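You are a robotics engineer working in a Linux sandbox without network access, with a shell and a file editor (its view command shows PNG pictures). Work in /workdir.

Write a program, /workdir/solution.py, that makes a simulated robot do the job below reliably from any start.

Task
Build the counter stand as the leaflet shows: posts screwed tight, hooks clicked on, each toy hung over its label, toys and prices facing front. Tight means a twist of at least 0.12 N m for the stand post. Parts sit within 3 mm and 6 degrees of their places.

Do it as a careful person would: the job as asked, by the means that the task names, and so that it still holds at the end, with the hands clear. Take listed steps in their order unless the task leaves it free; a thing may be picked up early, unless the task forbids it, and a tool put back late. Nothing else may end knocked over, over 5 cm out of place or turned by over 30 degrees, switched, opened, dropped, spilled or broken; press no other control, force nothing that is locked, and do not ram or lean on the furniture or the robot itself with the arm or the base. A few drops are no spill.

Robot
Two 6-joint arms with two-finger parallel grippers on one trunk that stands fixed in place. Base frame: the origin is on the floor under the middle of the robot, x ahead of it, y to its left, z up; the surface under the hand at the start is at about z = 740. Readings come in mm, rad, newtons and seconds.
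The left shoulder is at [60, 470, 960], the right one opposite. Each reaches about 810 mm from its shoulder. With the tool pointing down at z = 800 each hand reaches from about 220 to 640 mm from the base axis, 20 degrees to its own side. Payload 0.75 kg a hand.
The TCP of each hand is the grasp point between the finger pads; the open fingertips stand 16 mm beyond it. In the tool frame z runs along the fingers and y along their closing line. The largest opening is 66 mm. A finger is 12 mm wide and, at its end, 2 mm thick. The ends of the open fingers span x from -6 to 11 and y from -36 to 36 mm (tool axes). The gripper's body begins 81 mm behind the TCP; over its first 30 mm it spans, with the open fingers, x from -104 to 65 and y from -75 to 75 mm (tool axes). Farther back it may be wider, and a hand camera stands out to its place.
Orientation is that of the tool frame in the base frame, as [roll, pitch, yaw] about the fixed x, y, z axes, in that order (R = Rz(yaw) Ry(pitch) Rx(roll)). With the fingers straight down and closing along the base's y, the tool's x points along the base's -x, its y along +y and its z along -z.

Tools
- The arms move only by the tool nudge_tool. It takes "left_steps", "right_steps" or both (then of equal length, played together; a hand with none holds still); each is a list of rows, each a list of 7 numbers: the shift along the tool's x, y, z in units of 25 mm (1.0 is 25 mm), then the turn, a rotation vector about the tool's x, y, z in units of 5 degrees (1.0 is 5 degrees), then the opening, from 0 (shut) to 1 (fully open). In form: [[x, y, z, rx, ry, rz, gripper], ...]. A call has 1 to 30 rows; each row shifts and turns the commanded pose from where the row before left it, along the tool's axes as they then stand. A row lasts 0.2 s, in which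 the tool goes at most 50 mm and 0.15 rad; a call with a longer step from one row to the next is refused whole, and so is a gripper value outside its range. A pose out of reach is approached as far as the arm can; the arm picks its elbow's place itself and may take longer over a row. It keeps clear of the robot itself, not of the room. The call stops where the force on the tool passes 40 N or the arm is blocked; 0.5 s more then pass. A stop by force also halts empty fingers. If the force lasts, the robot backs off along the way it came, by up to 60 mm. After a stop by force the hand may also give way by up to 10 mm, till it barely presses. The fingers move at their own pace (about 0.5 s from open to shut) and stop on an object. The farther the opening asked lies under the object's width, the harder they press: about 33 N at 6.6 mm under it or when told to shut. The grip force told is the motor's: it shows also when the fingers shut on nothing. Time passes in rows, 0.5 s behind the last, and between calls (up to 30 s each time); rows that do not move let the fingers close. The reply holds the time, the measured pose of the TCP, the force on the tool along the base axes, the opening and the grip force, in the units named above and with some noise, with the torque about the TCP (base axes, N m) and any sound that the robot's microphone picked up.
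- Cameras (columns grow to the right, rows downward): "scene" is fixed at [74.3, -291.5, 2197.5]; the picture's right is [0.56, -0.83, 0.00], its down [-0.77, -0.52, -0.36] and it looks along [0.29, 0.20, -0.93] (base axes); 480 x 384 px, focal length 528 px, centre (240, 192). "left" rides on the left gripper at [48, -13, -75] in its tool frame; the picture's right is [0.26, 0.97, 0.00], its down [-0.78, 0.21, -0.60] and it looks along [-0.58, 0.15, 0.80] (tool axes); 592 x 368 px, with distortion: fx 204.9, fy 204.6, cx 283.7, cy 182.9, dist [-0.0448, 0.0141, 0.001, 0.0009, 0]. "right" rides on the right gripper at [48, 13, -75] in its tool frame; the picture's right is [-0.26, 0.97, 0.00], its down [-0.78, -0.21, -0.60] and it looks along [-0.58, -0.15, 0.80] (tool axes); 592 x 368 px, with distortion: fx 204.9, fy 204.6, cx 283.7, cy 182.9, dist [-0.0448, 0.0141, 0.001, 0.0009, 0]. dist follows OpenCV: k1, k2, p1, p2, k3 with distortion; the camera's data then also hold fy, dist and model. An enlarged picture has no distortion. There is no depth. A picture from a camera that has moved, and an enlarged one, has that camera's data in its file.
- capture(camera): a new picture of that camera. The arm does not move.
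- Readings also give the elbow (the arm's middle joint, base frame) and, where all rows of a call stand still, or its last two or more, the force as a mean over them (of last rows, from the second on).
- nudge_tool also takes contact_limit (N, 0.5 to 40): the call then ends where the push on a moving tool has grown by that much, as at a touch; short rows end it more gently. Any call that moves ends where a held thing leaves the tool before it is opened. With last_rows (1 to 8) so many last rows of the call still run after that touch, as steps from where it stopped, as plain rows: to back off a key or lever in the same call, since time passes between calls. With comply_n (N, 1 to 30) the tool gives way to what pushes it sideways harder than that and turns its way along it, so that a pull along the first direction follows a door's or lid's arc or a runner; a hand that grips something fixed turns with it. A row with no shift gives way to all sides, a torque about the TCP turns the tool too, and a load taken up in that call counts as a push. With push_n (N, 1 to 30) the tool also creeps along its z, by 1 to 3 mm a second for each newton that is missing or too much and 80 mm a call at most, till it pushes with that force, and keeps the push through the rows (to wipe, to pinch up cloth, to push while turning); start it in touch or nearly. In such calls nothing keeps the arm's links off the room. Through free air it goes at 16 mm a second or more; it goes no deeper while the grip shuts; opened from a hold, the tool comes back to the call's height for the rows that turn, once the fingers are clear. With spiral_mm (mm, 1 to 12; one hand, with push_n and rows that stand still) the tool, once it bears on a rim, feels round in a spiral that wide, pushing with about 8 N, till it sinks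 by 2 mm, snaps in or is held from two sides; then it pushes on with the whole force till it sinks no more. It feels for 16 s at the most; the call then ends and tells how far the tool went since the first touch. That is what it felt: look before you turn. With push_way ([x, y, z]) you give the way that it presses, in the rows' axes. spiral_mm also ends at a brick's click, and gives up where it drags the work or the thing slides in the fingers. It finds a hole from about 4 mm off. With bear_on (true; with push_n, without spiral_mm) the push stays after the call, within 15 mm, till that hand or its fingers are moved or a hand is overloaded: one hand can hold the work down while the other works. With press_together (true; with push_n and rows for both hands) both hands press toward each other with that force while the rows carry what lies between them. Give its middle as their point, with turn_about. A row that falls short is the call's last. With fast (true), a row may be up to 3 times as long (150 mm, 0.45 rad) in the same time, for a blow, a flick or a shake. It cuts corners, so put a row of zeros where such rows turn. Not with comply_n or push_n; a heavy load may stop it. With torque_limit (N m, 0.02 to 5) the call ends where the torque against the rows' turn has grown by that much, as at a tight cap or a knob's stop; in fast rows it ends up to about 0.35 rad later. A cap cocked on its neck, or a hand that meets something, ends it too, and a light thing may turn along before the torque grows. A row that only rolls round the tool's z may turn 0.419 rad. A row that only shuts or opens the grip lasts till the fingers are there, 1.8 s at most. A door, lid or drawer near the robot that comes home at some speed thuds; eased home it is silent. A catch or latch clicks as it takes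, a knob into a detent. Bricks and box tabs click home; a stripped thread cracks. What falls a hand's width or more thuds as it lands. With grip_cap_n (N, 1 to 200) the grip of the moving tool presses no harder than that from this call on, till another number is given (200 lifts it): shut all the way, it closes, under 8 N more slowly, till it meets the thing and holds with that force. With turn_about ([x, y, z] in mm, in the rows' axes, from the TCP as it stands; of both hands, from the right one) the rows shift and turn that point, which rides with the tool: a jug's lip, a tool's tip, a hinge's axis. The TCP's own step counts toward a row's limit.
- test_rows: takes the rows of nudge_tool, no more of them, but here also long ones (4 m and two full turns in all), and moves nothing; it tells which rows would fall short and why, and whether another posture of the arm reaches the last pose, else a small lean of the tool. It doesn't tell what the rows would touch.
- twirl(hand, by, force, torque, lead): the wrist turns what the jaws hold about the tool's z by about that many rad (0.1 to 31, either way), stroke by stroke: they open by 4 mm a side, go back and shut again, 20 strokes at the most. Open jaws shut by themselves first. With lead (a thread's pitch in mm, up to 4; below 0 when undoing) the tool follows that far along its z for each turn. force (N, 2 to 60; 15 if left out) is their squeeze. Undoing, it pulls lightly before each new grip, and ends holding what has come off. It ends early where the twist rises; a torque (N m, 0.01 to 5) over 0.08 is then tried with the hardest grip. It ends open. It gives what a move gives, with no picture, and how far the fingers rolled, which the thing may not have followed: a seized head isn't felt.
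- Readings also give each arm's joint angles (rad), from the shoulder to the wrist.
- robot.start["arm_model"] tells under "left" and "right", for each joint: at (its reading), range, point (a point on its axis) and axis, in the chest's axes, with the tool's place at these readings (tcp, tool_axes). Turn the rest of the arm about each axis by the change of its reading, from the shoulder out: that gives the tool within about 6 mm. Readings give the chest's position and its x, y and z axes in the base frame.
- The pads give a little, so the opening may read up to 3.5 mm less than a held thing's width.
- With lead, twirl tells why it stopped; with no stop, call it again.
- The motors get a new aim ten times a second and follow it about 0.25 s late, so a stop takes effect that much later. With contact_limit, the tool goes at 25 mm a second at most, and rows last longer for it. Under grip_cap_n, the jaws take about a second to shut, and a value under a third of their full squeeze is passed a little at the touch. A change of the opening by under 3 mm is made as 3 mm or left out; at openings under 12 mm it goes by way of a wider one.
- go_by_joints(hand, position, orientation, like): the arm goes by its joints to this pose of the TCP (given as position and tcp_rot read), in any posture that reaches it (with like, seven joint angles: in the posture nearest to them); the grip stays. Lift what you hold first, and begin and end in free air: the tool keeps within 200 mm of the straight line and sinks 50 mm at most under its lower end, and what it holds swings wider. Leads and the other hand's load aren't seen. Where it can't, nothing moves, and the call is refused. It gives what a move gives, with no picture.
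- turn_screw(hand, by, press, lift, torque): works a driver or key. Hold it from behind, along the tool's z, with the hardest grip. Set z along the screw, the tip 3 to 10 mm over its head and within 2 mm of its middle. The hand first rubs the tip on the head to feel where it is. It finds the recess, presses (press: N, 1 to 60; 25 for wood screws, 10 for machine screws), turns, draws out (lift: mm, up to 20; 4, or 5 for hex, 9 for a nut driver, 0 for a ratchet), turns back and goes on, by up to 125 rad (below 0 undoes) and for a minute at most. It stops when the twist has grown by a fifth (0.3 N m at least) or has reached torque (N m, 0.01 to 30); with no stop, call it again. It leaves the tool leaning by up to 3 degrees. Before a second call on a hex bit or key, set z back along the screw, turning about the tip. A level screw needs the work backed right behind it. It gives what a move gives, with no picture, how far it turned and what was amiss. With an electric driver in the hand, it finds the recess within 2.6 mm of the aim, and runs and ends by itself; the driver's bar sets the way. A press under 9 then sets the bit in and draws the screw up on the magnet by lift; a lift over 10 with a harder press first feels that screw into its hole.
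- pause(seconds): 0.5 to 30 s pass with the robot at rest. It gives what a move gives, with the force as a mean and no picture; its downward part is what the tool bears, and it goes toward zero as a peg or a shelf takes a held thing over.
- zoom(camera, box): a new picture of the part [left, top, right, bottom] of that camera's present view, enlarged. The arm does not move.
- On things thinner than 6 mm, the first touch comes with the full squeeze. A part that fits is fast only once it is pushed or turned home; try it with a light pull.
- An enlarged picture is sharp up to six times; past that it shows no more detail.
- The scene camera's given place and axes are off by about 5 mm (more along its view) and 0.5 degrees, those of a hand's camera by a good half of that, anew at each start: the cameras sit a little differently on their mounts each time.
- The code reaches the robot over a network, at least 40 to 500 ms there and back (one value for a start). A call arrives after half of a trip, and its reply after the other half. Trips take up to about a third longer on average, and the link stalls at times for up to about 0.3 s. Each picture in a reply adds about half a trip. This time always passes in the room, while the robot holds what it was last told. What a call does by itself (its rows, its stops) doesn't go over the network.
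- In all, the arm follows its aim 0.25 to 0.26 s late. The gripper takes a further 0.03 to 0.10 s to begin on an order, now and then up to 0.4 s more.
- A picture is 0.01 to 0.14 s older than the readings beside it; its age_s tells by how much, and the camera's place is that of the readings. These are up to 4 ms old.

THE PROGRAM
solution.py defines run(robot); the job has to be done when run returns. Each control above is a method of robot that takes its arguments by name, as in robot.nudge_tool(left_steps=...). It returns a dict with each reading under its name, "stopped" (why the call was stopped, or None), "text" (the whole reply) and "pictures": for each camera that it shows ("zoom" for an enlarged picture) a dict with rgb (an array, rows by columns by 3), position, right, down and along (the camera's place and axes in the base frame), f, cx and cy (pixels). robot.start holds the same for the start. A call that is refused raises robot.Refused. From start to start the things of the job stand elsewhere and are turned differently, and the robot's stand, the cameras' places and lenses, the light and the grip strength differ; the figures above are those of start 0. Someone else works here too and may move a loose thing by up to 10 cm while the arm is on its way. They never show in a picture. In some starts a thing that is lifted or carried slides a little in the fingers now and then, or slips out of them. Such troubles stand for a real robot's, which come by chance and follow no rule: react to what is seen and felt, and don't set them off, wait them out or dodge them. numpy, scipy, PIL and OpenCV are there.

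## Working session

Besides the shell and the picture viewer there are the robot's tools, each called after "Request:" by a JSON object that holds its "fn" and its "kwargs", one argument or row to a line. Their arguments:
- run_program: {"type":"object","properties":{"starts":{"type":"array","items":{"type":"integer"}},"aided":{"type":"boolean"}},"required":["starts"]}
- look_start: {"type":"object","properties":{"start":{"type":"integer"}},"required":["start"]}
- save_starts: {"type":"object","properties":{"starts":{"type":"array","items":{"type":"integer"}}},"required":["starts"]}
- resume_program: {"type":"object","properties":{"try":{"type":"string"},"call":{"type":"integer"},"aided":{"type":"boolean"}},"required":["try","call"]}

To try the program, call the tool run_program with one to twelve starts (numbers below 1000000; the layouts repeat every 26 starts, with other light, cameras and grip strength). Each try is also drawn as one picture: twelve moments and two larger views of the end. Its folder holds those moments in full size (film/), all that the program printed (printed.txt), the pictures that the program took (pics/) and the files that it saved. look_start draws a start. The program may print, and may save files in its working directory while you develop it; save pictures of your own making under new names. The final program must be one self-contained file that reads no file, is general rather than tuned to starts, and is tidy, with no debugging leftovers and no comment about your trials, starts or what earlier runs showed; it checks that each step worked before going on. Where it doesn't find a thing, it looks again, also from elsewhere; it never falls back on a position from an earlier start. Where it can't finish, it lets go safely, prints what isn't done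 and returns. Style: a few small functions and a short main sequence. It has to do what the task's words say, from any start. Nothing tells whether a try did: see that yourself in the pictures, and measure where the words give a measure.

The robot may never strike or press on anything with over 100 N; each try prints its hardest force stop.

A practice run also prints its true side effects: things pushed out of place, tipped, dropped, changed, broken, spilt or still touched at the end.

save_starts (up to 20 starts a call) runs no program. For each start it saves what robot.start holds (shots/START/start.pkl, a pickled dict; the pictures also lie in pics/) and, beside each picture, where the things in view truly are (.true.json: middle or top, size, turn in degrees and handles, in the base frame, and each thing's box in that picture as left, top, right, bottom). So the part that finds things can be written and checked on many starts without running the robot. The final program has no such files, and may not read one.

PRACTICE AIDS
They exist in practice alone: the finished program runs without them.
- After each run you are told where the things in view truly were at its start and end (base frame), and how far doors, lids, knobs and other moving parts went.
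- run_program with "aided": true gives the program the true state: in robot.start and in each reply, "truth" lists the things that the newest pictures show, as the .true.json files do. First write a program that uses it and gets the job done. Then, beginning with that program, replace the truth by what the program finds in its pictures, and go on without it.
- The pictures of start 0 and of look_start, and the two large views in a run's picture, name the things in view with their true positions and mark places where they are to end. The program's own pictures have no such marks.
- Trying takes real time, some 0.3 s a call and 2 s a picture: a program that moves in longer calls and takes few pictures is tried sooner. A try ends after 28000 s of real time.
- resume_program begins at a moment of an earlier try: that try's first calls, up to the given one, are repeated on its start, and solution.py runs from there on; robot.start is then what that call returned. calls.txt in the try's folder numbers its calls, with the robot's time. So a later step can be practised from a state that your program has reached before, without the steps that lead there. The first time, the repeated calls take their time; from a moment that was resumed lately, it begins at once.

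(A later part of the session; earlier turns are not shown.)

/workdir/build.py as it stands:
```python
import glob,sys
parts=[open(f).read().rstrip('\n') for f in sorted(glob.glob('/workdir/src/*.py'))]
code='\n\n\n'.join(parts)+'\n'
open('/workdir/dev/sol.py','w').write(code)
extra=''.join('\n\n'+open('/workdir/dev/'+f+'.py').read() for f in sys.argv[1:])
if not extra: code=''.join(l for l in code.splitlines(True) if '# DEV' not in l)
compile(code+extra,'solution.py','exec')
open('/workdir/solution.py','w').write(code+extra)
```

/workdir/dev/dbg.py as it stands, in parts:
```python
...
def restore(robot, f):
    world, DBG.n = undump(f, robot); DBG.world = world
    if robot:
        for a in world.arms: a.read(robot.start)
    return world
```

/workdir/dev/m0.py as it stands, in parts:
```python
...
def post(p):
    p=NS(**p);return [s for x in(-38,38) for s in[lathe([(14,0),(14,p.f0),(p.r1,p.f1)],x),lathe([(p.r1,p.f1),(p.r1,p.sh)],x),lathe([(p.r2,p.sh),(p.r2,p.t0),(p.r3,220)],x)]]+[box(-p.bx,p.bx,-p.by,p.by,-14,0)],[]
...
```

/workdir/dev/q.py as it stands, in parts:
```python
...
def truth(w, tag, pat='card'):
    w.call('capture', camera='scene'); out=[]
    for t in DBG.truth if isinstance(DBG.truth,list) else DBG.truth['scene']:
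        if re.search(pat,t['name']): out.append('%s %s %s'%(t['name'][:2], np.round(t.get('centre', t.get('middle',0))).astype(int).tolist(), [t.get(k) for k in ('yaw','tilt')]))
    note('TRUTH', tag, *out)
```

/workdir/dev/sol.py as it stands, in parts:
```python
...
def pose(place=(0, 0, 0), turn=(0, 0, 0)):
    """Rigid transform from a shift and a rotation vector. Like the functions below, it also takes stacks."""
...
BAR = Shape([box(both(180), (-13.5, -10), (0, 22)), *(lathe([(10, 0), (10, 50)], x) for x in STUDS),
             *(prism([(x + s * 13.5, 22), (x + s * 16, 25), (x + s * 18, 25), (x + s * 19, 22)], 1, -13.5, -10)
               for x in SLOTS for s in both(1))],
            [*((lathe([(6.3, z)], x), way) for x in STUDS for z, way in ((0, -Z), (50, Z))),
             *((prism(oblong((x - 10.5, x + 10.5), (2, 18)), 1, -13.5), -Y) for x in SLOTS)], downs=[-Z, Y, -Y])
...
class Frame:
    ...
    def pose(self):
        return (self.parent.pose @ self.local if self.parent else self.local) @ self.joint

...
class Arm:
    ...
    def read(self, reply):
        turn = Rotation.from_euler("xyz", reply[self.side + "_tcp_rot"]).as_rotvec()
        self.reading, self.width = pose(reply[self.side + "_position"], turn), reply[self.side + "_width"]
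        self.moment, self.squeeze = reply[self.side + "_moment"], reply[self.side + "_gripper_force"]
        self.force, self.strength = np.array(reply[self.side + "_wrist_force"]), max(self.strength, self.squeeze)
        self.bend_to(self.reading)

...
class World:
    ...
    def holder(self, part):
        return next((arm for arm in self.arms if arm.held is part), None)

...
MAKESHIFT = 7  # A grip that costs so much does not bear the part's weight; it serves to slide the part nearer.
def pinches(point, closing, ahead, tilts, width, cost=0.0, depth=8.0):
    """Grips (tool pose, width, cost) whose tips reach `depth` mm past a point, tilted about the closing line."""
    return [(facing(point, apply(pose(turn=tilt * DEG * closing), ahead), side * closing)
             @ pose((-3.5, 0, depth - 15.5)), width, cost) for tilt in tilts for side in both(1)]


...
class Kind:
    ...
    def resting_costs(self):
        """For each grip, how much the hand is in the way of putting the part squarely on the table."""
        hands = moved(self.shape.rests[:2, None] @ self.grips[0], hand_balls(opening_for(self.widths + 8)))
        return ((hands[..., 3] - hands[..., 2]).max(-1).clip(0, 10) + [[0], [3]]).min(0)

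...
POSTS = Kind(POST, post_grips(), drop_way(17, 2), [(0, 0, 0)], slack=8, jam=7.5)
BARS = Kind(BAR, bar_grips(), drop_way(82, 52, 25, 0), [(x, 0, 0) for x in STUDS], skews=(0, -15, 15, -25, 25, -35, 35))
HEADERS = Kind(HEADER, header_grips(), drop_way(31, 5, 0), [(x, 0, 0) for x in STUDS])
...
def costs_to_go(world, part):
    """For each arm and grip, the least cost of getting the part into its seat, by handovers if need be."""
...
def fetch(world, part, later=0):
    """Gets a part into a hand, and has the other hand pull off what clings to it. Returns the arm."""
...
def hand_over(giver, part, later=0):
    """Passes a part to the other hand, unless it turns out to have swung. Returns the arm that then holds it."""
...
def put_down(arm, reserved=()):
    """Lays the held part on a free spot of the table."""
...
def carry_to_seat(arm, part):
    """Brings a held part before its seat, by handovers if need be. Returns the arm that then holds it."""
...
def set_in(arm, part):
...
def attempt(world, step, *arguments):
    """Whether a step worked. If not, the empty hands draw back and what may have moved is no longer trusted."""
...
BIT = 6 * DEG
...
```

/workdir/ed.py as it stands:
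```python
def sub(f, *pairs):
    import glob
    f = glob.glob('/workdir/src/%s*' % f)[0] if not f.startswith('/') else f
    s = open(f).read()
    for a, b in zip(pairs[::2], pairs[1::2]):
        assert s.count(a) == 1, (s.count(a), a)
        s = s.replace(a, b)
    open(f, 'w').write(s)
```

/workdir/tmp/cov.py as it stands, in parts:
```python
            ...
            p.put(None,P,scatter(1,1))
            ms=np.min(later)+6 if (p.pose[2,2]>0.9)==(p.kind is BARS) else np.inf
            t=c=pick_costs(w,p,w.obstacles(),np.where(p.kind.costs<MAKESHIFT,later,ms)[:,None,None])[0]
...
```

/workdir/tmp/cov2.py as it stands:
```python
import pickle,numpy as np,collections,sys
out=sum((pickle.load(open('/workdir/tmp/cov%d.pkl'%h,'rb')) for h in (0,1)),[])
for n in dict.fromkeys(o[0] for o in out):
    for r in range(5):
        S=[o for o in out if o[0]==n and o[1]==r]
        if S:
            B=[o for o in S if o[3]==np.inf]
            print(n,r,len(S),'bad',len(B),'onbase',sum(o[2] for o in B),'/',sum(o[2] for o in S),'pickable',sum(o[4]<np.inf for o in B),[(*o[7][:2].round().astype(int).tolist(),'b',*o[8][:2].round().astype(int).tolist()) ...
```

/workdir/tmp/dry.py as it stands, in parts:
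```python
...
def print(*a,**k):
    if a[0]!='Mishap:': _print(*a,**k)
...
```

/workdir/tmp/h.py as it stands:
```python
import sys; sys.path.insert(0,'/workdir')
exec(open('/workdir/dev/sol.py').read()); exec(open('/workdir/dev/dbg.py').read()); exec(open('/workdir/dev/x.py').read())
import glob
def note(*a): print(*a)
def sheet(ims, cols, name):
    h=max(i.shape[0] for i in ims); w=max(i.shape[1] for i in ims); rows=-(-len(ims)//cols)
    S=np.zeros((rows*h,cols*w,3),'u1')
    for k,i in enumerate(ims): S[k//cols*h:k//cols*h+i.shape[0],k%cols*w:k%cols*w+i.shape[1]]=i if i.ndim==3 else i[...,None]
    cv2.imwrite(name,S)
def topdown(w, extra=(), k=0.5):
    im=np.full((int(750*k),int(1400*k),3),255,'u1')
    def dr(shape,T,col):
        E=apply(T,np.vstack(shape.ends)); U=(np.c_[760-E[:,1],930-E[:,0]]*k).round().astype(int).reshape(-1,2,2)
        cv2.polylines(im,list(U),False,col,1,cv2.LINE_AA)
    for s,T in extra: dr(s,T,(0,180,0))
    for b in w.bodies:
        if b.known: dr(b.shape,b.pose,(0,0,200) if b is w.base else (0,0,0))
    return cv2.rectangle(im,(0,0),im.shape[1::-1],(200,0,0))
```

```bash
cd /workdir && cat > tmp/e60.py <<'E'
from ed import sub
sub('70','((32, 19.9), (85, 19.9), (160, 12), (203, 12))','((32, 20), (85, 20), (160, 12), (203, 12))',
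'Z, -Y, [0], 22, 5, 1.5)','Z, -Y, (-25, 0, 25), 22, 5, 1.5)')
sub('85','''    orbit = post.seat @ pose(turn=-np.arange(120)[:, None, None] * BIT * Z) @ POSTS.grips[0, POSTS.widths == width]
''','''    grips = POSTS.grips[0, (POSTS.widths == width) & (POSTS.costs < MAKESHIFT)]
    orbit = post.seat @ pose(turn=-np.arange(120)[:, None, None] * BIT * Z) @ grips
''')
E
PYTHONPATH=. python tmp/e60.py && python build.py dbg x e1 && (python tmp/cov.py 0 bar 4 & python tmp/cov.py 1 bar 4; wait); python tmp/cov2.py; python - <<'E'
exec(open('/workdir/tmp/h.py').read())
import time
for K in (POSTS,BARS,HEADERS):
    t=time.time(); K.handovers; print(K.grips.shape,time.time()-t)
E
cat rs.py; cat dev/e1.py
```

```text
bar 0 46 bad 0 onbase 0 / 29 pickable 0 []
bar 1 27 bad 0 onbase 0 / 18 pickable 0 []
bar 2 23 bad 7 onbase 5 / 14 pickable 0 [(565, 83, 'b', -40, 33), (513, -34, 'b', 59, -9), (545, 49, 'b', -22, 26), (677, 481, 'b', -506, 86), (678, 21, 'b', 27, 140), (526, 91, 'b', -54, -24), (533, 56, 'b', -23, -15)]
(18, 79, 4, 4) 11.158510446548462
(1, 248, 4, 4) 4.707581996917725
(2, 76, 4, 4) 1.2492144107818604
# usage: rs.py RUN_startS TAG [stop_after_n_installs] -> builds a solution.py that resumes from that checkpoint
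import sys,os,glob
d=glob.glob('/workdir/runs/'+sys.argv[1])[0]; tag=sys.argv[2]; n=int(sys.argv[3]) if len(sys.argv)>3 else 999
open('/workdir/dev/e0.py','w').write(f'''
_next=next_part; _cal=calibrate; LEFT=[{n}]
def next_part(w):
    LEFT[0]-=1
    if LEFT[0]<0: checkpoint(w,str(DBG.n)); raise KeyboardInterrupt
    return _next(w)
def calibrate(*a):
    if {tag!r}=='seen': _cal(*a)
def run(robot):
    w=restore(robot,'{d}/state_{tag}.pkl')
    try: build(w)
    except KeyboardInterrupt: pass
    for arm in w.arms: attempt(w, lambda _: arm.park())
    print([part.name for part in w.parts if not part.done])
''')
os.system('python /workdir/build.py dbg x e0')
_run=run
def run(robot):
    DBG.limit=2600
    try: _run(robot)
    except Enough: print('ENOUGH',[p.name for p in DBG.world.parts if not p.done])
```

```bash
cd /workdir && cat > dev/pf.py <<'E'
def run(robot):
    w=restore(robot,'/workdir/runs/058_start2616/state_225.pkl'); p=w.parts[1]; b=w.parts[2]
    def get(w,p): carry_to_seat(fetch(w,p,costs_to_go(w,p)),p)
    print('post',any(attempt(w,get,p) for _ in range(3)))
    if w.holder(p): attempt(w,lambda w:set_in(w.holder(p),p))
    attempt(w,withdraw)
    def topple(w):
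        arm=fetch(w,b); rests=BAR.rests; BAR.rests=rests[[2,2,2]]
        try:
            try: put_down(arm)
            except NoWay: put_down(hand_over(arm,b,b.kind.resting_costs()))
        finally: BAR.rests=rests
        b.known=False
    attempt(w,topple); attempt(w,withdraw); truth(w,'flat','bar')
    print('bar',any(attempt(w,get,b) for _ in range(5)))
E
python build.py dbg x q pf
```

```text
(no output)
```

Request:
{"fn": "resume_program", "kwargs": {
  "try": "058_start2616",
  "call": 225,
  "aided": true
}}

```text
start 2616: the program ran to its end; ended at 832 s after 230 calls; force stops 0; side effects: ps bar is still touched; picture: runs/059_start2616/film.png
truly, at the start (base frame, mm): stand base middle [559.0, 52.0, 752.0], turned -94.0 degrees; hook bar middle [417.0, -204.0, 765.0], turned -98.0 degrees; yellow toy card middle [481.0, 473.0, 751.0], turned -117.0 degrees; blue toy card middle [298.0, 345.0, 751.0], turned -27.0 degrees; green toy card middle [507.0, 318.0, 751.0], turned -83.0 degrees; pink toy card middle [701.0, 492.0, 751.0], turned 58.0 degrees; price ticket holder middle [297.0, -367.0, 753.0], turned -84.0 degrees; price ticket holder middle [618.0, -439.0, 753.0], turned 18.0 degrees; price ticket holder middle [471.0, -465.0, 753.0], turned 177.0 degrees; price ticket holder middle [333.0, -269.0, 753.0], turned 38.0 degrees; header sign middle [331.0, 46.0, 770.0], turned -87.0 degrees; stand post middle [665.0, 384.0, 864.0], turned -112.0 degrees; stand post middle [637.0, 313.0, 864.0], turned -112.0 degrees; display hook middle [557.0, -244.0, 782.0], turned -73.0 degrees; display hook middle [571.0, -288.0, 782.0], turned -73.0 degrees; display hook middle [584.0, -332.0, 782.0], turned -73.0 degrees
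truly, at the end (base frame, mm): stand base middle [560.0, 51.0, 752.0], turned -94.0 degrees; hook bar middle [606.0, 44.0, 1013.0], turned -94.0 degrees; yellow toy card middle [481.0, 473.0, 751.0], turned -117.0 degrees; blue toy card middle [298.0, 345.0, 751.0], turned -27.0 degrees; green toy card middle [507.0, 318.0, 751.0], turned -83.0 degrees; pink toy card middle [701.0, 492.0, 751.0], turned 58.0 degrees; price ticket holder middle [618.0, -439.0, 753.0], turned 18.0 degrees; price ticket holder middle [471.0, -465.0, 753.0], turned 177.0 degrees; price ticket holder middle [333.0, -269.0, 753.0], turned 38.0 degrees; header sign middle [331.0, 46.0, 770.0], turned -87.0 degrees; stand post middle [830.0, 347.0, 751.0], turned -111.0 degrees; stand post middle [613.0, 220.0, 862.0], turned -52.0 degrees; display hook middle [557.0, -244.0, 782.0], turned -73.0 degrees; display hook middle [571.0, -288.0, 782.0], turned -73.0 degrees; display hook middle [584.0, -332.0, 782.0], turned -73.0 degrees; display hook middle [597.0, -376.0, 782.0], turned -73.0 degrees
Mishap: no hand gets at the post
Mishap: no hand gets at the post
Mishap: no hand gets at the post
post False
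Mishap: stopped in row 4 (right hand): the held thing left the tool; the commanded pose is now the measured one
bar True
```

```bash
cd /workdir; ./lg 059_start2616 'MISHAP|PICK|GRIP|SEAT|SITS|STEP|TRUTH|LIFT|HANDOVER|CONFIRM|DOWN|PULL|fit ._post' 200 | tail -70
```

```text
244 fit l_post ok 0.92 sur 0.2 inno [-1.3 -2.4 -0.4 -0.5 -0.2 -0.5] at [810.6 281.3 752.8]
246 fit l_post ok 0.52 sur 3.7 inno [-0.7 3.1 1 -0.5 -0.2 1.8] at [812.1 281.8 753.6]
246 CONFIRM post True [812.12 281.77 754.32]
246 PICK post 0 0 0 40 18.1 1 [-9.9 0 27.05] [0.71 0 0.71]
249 fit l_post ok 0.83 sur 11.9 inno [0.3 1.4 -2.5 1.1 1.5 0] at [810.5 283.5 754.7]
252 fit l_post ok 0.84 sur 1.6 inno [0.7 -0.3 -0.3 0 0.4 0.1] at [810.5 283.3 754.5]
255 GRIP post 20 19.1 32.8
255 PULL 4 49.02223412704724
259 fit s_post FAIL 0.50 sur 1.4 inno [1 1.6 -3.1 2.5 -2.3 0.7] at [847.2 346.5 756.6]
260 fit l_post ok 0.82 sur 0.6 inno [2 -2.5 -1.1 -0.1 0.3 -1.7] at [845.6 344.8 754.6]
260 PICK post 0 0 0 40 18.8 2 [-9.9 0 27.05] [0.71 0 0.71]
263 fit l_post ok 0.81 sur 0.0 inno [0 0.2 0 0 0 -0.3] at [845.7 345 754.6]
267 fit l_post ok 0.83 sur 0.4 inno [-0.3 0 0.4 0 -0.1 0.1] at [845.8 344.9 754.7]
269 GRIP post 20 19.1 33.4
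269 PULL 17 -4.811376370723593
273 fit s_post ok 0.86 sur 1.2 inno [0.1 1.1 -3.4 1 -2.9 -0.9] at [825.6 278.1 755.9]
273 PICK post 0 0 0 40 22.5 2 [-9.9 0 27.05] [0.71 0 0.71]
275 fit l_post ok 0.86 sur 7.7 inno [1.4 0.3 2.2 -0.3 2.9 0] at [827.6 277.8 754.9]
279 fit l_post ok 0.84 sur 0.5 inno [0.3 0.5 0.2 0 0.1 0.1] at [827.8 278 754.8]
281 GRIP post 20 19.1 33.1
281 PULL 5 4.722390189479029
285 fit s_post ok 0.83 sur 1.2 inno [0.8 0.1 -3.9 0.9 -2.8 -0.1] at [843.1 350.9 756.3]
285 PICK post 0 0 0 40 22.9 1 [-9.9 0 27.05] [0.71 0 0.71]
287 fit l_post ok 0.80 sur 5.9 inno [1.4 0 2.7 -0.5 2.7 -1.3] at [845.4 350.2 755.3]
290 fit l_post ok 0.81 sur 0.3 inno [0 0.1 0.5 0 0 0.4] at [845.7 350.1 755.2]
293 GRIP post 20 19.1 33.2
293 PULL 17 0.2294460643414027
297 fit s_post ok 0.87 sur 0.5 inno [-0.2 0.9 -2.8 0 -1.3 -0.8] at [824.3 278.3 755.1]
297 PICK post 0 0 0 40 27.4 2 [-9.9 0 27.05] [0.71 0 0.71]
299 fit l_post ok 0.83 sur 4.7 inno [0 0.4 0.4 -0.1 1.4 -0.7] at [824.8 278.5 755.6]
301 fit l_post ok 0.82 sur 0.7 inno [0.7 -0.1 0 0 0.2 0.4] at [824.9 278.5 755.2]
303 GRIP post 20 21.7 32.5
303 PULL 5 22.429565791053015
307 fit s_post FAIL 0.50 sur 0.2 inno [0.2 -0.1 -0.6 0.1 -1.6 0] at [842.5 349.6 756]
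308 fit l_post ok 0.82 sur 0.5 inno [0.6 -2 0.5 1.9 0 -1] at [842.3 347.7 755.5]
308 PICK post 0 0 0 0 inf 0 [-3.01 0 44.22] [0.87 0 0.5]
308 MISHAP no hand gets at the post [35.6, 66.0]
314 PICK post 0 0 0 0 inf 0 [-3.01 0 44.22] [0.87 0 0.5]
314 MISHAP no hand gets at the post [35.6, 66.0]
318 PICK post 0 0 0 0 inf 0 [-3.01 0 44.22] [0.87 0 0.5]
318 MISHAP no hand gets at the post [35.6, 66.0]
322 PICK bar 1 0 0 63 1.0 469 [3.5 -11.75 20.5] [0 0 -1.]
332 GRIP bar 3.5 3.6 33.0
332 LIFT [1 1 1 1 1] [10 10 10 10 10.]
333 DOWN bar 131 1.3 43 [453 -150 818.] [-0.36 0.88 0.31]
345 TRUTH flat ho [419, -151, 752] [-83.0, 90]
365 CONFIRM bar True [426.98 -147.85 755.21]
365 PICK bar 1 0 0 141 21.9 6 [-3.5 2.25 11] [0 -1 0.]
374 GRIP bar 22.0 21.6 33.3
374 LIFT [1 1 1 1 1] [10 10 10 10 10.]
375 MISHAP stopped in row 4 (right hand): the held thing left the tool; the commanded pose is now the measured one [35.6, 0.0]
402 CONFIRM bar True [424.02 -150.64 755.41]
402 PICK bar 1 0 0 138 25.7 6 [9.09 -0.54 11] [-0.42 -0.91 0]
413 GRIP bar 22.0 21.5 32.9
413 LIFT [1 1 1 1 1] [10 10 10 10 10.]
414 SEAT inf
414 HANDOVER bar 14.1 [25 25 25 25 25 26 27 27 27 27 29 29.] [-20.48 -11.75 20.85] [0.62 0 -0.79]
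429 GRIP bar 3.5 3.6 33.8
431 SEAT inf
431 HANDOVER bar 7.9 [19 18 19 19 19 20 24 24 25 25 26 25.] [16.17 -15.89 11] [-0.57 0.82 0]
445 GRIP bar 22.0 21.6 32.9
447 SEAT 1.5
```

```bash
cd /workdir && cat > tmp/e61.py <<'E'
from ed import sub
sub('70','''    for z, width in ((32, 20), (85, 20), (160, 12), (203, 12)):
        yield from pinches(z * Z, Y, X, (-60, -45, -20, 0, 20, 45, 60), width, MAKESHIFT, 5)
''','''    for z, width in ((32, 20), (85, 20), (160, 12), (200, 12)):
        yield from pinches(z * Z, Y, X, (-60, -45, -30, 0, 30, 45, 60), width, SHALLOW, 6)
''',
'''MAKESHIFT = 7 ''','''SHALLOW = 6  # The cost of a grip with the very fingertips, for a part that has fallen over.
MAKESHIFT = 7 ''',
'(-25, 0, 25), 22, 5, 1.5)','(-25, 0, 25), 22, SHALLOW, 2)',
'(-35, 0, 35), 60, 6, 5)','(-35, 0, 35), 60, SHALLOW, 5)')
sub('85','POSTS.costs < MAKESHIFT','POSTS.costs < SHALLOW')
sub('80','''    kind, upright = part.kind, part.pose[2, 2] > 0.9
    may_slide = len(part.approaches) < 6 and upright == (kind is BARS)
''','''    kind, may_slide = part.kind, len(part.approaches) < 6 and part.pose[2, 2] > 0.9
''')
E
PYTHONPATH=. python tmp/e61.py && python build.py dbg x e1 && sed -i 's/==(p.kind is BARS)//' tmp/cov.py && (python tmp/cov.py 0 pos,bar 3 & python tmp/cov.py 1 pos,bar 3; wait); python tmp/cov2.py; sed -n '/^\[37[0-5] /p' runs/059_start2616/log.txt | cut -c1-200; python - <<'E'
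s=open('/workdir/dev/pf.py').read()
open('/workdir/dev/pf.py','w').write(s[:s.index('    def topple')])
E
python build.py dbg x q pf
```

```text
post 1 144 bad 6 onbase 0 / 60 pickable 0 [(785, 101, 'b', -67, 214), (812, 379, 'b', -347, 241), (734, 66, 'b', -16, 202), (755, 57, 'b', -11, 219), (806, 485, 'b', -399, 328), (697, 108, 'b', -50, 152)]
bar 0 30 bad 0 onbase 0 / 11 pickable 0 []
bar 1 26 bad 0 onbase 0 / 17 pickable 0 []
bar 2 16 bad 4 onbase 0 / 7 pickable 0 [(657, 463, 'b', -483, 70), (347, -2, 'b', -35, -205), (431, -12, 'b', -41, -100), (384, 46, 'b', -32, -163)]
[370 683s c32]     move r 5 2.2s tcp [ 439.6 -145.9  777.1] miss [-1.  -1.4  0.7] dq [-1.3 -3.6  4.   1.7  4.  -1.6] F [-1.6 -2.7 -0.1] w 34.7
[371 685s c32]     move r 2 1.6s tcp [ 440.6 -144.6  777.4] miss [-0.  -0.2  1. ] dq [-0.2 -3.2  2.2 -0.3 -0.6  0.6] F [-0.1  0.  -1.6] w 34.7
[372 685s c32]   fit r_bar ok share 0.71 sur 1.1 inno [ 0.1 -0.5 -0.6 -0.8 -0.   0. ] at [ 428.1 -149.7  753.5]
[373 687s c32]     move r 3 2.1s tcp [ 441.3 -143.7  758.4] miss [-0.2  0.8  0.6] dq [ 1.4 -1.8  1.4  0.  -2.7 -0.3] F [-0.6 -1.4  0.6] w 34.7
[374 688s c32] GRIP bar 22.0 21.6 33.3
[374 688s c32] LIFT [1 1 1 1 1] [10. 10. 10. 10. 10.]
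[375 689s c32]   TEXT ['stopped in row 4 (right hand): the held thing left the tool; the commanded pose is now the measured one']
[375 689s c32] MISHAP stopped in row 4 (right hand): the held thing left the tool; the commanded pose is now the measured one [35.6, 0.0]
```

Request:
{"fn": "resume_program", "kwargs": {
  "try": "058_start2616",
  "call": 225,
  "aided": true
}}

```text
start 2616: the program ran to its end; ended at 584 s after 70 calls; force stops 0; side effects: none; picture: runs/060_start2616/film.png
truly, at the start (base frame, mm): stand base middle [559.0, 52.0, 752.0], turned -94.0 degrees; hook bar middle [417.0, -204.0, 765.0], turned -98.0 degrees; yellow toy card middle [481.0, 473.0, 751.0], turned -117.0 degrees; blue toy card middle [298.0, 345.0, 751.0], turned -27.0 degrees; green toy card middle [507.0, 318.0, 751.0], turned -83.0 degrees; pink toy card middle [701.0, 492.0, 751.0], turned 58.0 degrees; price ticket holder middle [297.0, -367.0, 753.0], turned -84.0 degrees; price ticket holder middle [618.0, -439.0, 753.0], turned 18.0 degrees; price ticket holder middle [471.0, -465.0, 753.0], turned 177.0 degrees; price ticket holder middle [333.0, -269.0, 753.0], turned 38.0 degrees; header sign middle [331.0, 46.0, 770.0], turned -87.0 degrees; stand post middle [665.0, 384.0, 864.0], turned -112.0 degrees; stand post middle [637.0, 313.0, 864.0], turned -112.0 degrees; display hook middle [557.0, -244.0, 782.0], turned -73.0 degrees; display hook middle [571.0, -288.0, 782.0], turned -73.0 degrees; display hook middle [584.0, -332.0, 782.0], turned -73.0 degrees
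truly, at the end (base frame, mm): stand base middle [560.0, 51.0, 752.0], turned -94.0 degrees; hook bar middle [417.0, -204.0, 765.0], turned -98.0 degrees; yellow toy card middle [481.0, 473.0, 751.0], turned -117.0 degrees; blue toy card middle [298.0, 345.0, 751.0], turned -27.0 degrees; green toy card middle [507.0, 318.0, 751.0], turned -83.0 degrees; pink toy card middle [701.0, 492.0, 751.0], turned 58.0 degrees; price ticket holder middle [297.0, -367.0, 753.0], turned -84.0 degrees; price ticket holder middle [618.0, -439.0, 753.0], turned 18.0 degrees; price ticket holder middle [471.0, -465.0, 753.0], turned 177.0 degrees; price ticket holder middle [333.0, -269.0, 753.0], turned 38.0 degrees; header sign middle [331.0, 46.0, 770.0], turned -87.0 degrees; stand post middle [590.0, -123.0, 866.0], turned -122.0 degrees; stand post middle [613.0, 220.0, 862.0], turned -53.0 degrees; display hook middle [557.0, -244.0, 782.0], turned -73.0 degrees; display hook middle [571.0, -288.0, 782.0], turned -73.0 degrees; display hook middle [584.0, -332.0, 782.0], turned -73.0 degrees
post True
```

```bash
cd /workdir && PYTHONPATH=. python -c "
from ed import sub
sub('70','22, SHALLOW, 2)','22, SHALLOW, 1.5)')" && python build.py dbg x e1 && cat dry && time V='LIFT|MISHAP|CRASH' ./dry 12 3 2>&1 | cut -c1-150 | tail -70
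```

```text
#!/bin/bash
cd /workdir; export OMP_NUM_THREADS=1 OPENBLAS_NUM_THREADS=1; rm -f tmp/route_*.pkl
printf '%s\n' "$@" | xargs -P2 -I{} sh -c 'python tmp/dry.py {} > tmp/d_{}.txt 2>&1'
for s in "$@"; do if grep -q Traceback tmp/d_$s.txt; then echo $s; tail -4 tmp/d_$s.txt; break; fi; cat tmp/d_$s.txt; done | sed -E 's/^ +[0-9]+ MISHAP(.*) \[[-0-9.np(), float]*\]$/  M\1/' | uniq -c | sed -E 's/^ +1 //' | cut -c1-${W:-250}
    7 LIFT [1 1 1 1 1] [10. 10. 10. 10. 10.]
    44 LIFT [1 1 1 1 1] [1.04 7.62 7.62 7.62 7.62]
    155 LIFT [1 1 1 1 1] [10. 10. 10. 10. 10.]
    297 LIFT [1 1 1 1 1] [10. 10. 10. 10. 10.]
    478 LIFT [1 1 1 1 1] [10. 10. 10. 10. 10.]
    529 LIFT [1 1 1 1 1] [10. 10. 10. 10. 10.]
    578 LIFT [1 1 1 1 1] [10. 10. 10. 10. 10.]
    627 LIFT [1 1 1 1 1] [ 7.56 10.   10.   10.   10.  ]
    661 LIFT [1 1 1 1 1] [10. 10. 10. 10. 10.]
    696 LIFT [1 1 1 1 1] [10. 10. 10. 10. 10.]
    728 LIFT [1 1 1 1 1] [10. 10. 10. 10. 10.]
    788 LIFT [1 1 1 1 1] [-19.8   -3.31   5.78   8.25  10.  ]
    820 LIFT [1 1 1 1 1] [-0.6 10.  10.  10.  10. ]
    866 LIFT [1 0 0 0 0] [10. 10. 10. 10. 10.]
    893 LIFT [1 1 1 1 1] [10. 10. 10. 10. 10.]
    920 LIFT [1 1 1 1 1] [10. 10. 10. 10. 10.]
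    946 LIFT [1 1 1 1 1] [10. 10. 10. 10. 10.]
    973 LIFT [1 1 1 1 1] [10. 10. 10. 10. 10.]
12 [541.  59.] -18 -> [524.  70.] -81 1026 calls 88s  A:toy  A:toy TTTT pos36s14 poHs18s7 baH hoH hoH ho ho to toHH to toH pr pr pr pr heH NOT DONE []
    32 LIFT [1 1 1 1 1] [10. 10. 10. 10. 10.]
    94 LIFT [1 1 1 1 1] [10. 10. 10. 10. 10.]
    237 LIFT [1 1 1 1 1] [10. 10. 10. 10. 10.]
    396 LIFT [1 1 1 1 1] [10. 10. 10. 10. 10.]
    434 LIFT [1 1 1 1 1] [10. 10. 10. 10. 10.]
    483 LIFT [1 1 1 1 1] [10. 10. 10. 10. 10.]
    532 LIFT [1 1 1 1 1] [10. 10. 10. 10. 10.]
    567 LIFT [1 1 1 1 1] [10. 10. 10. 10. 10.]
    615 LIFT [1 1 1 1 1] [-14.95   5.05  10.    10.    10.  ]
    647 LIFT [1 1 1 1 1] [-11.04   4.96  10.    10.    10.  ]
    707 LIFT [1 1 1 1 1] [10. 10. 10. 10. 10.]
    764 LIFT [1 1 1 1 1] [10. 10. 10. 10. 10.]
    797 LIFT [1 1 1 1 1] [10. 10. 10. 10. 10.]
    836 LIFT [1 1 1 1 1] [10. 10. 10. 10. 10.]
    876 LIFT [1 1 1 1 1] [10. 10. 10. 10. 10.]
    902 LIFT [1 1 1 1 1] [10. 10. 10. 10. 10.]
    928 LIFT [1 1 1 1 1] [10. 10. 10. 10. 10.]
3 [465. 138.] -90 -> [465. 138.] -90 969 calls 57s  A:toy H pos36s17 pos22s8 ba hoH hoH ho hoH to toHH to to prH prH pr pr he NOT DONE []
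real	1m28.643s
user	2m17.697s
sys	0m6.207s
```

```bash
cd /workdir && python build.py && awk 'length>120' solution.py | wc -l; grep -cE "note\(|DBG|# DEV|traceback" solution.py; python -c "
import importlib.util as u
s=u.spec_from_file_location('s','/workdir/solution.py'); m=u.module_from_spec(s); s.loader.exec_module(m); print('ok')"; python -m pyflakes solution.py 2>&1 | head; cp -r src tmp/src_061; cp solution.py tmp/solution_061.py; wc -l solution.py; df -h . | tail -1
```

```text
0
0
ok
python3.13: No module named pyflakes
2350 solution.py
/dev/vda        252G   43G   40G  52% /
```

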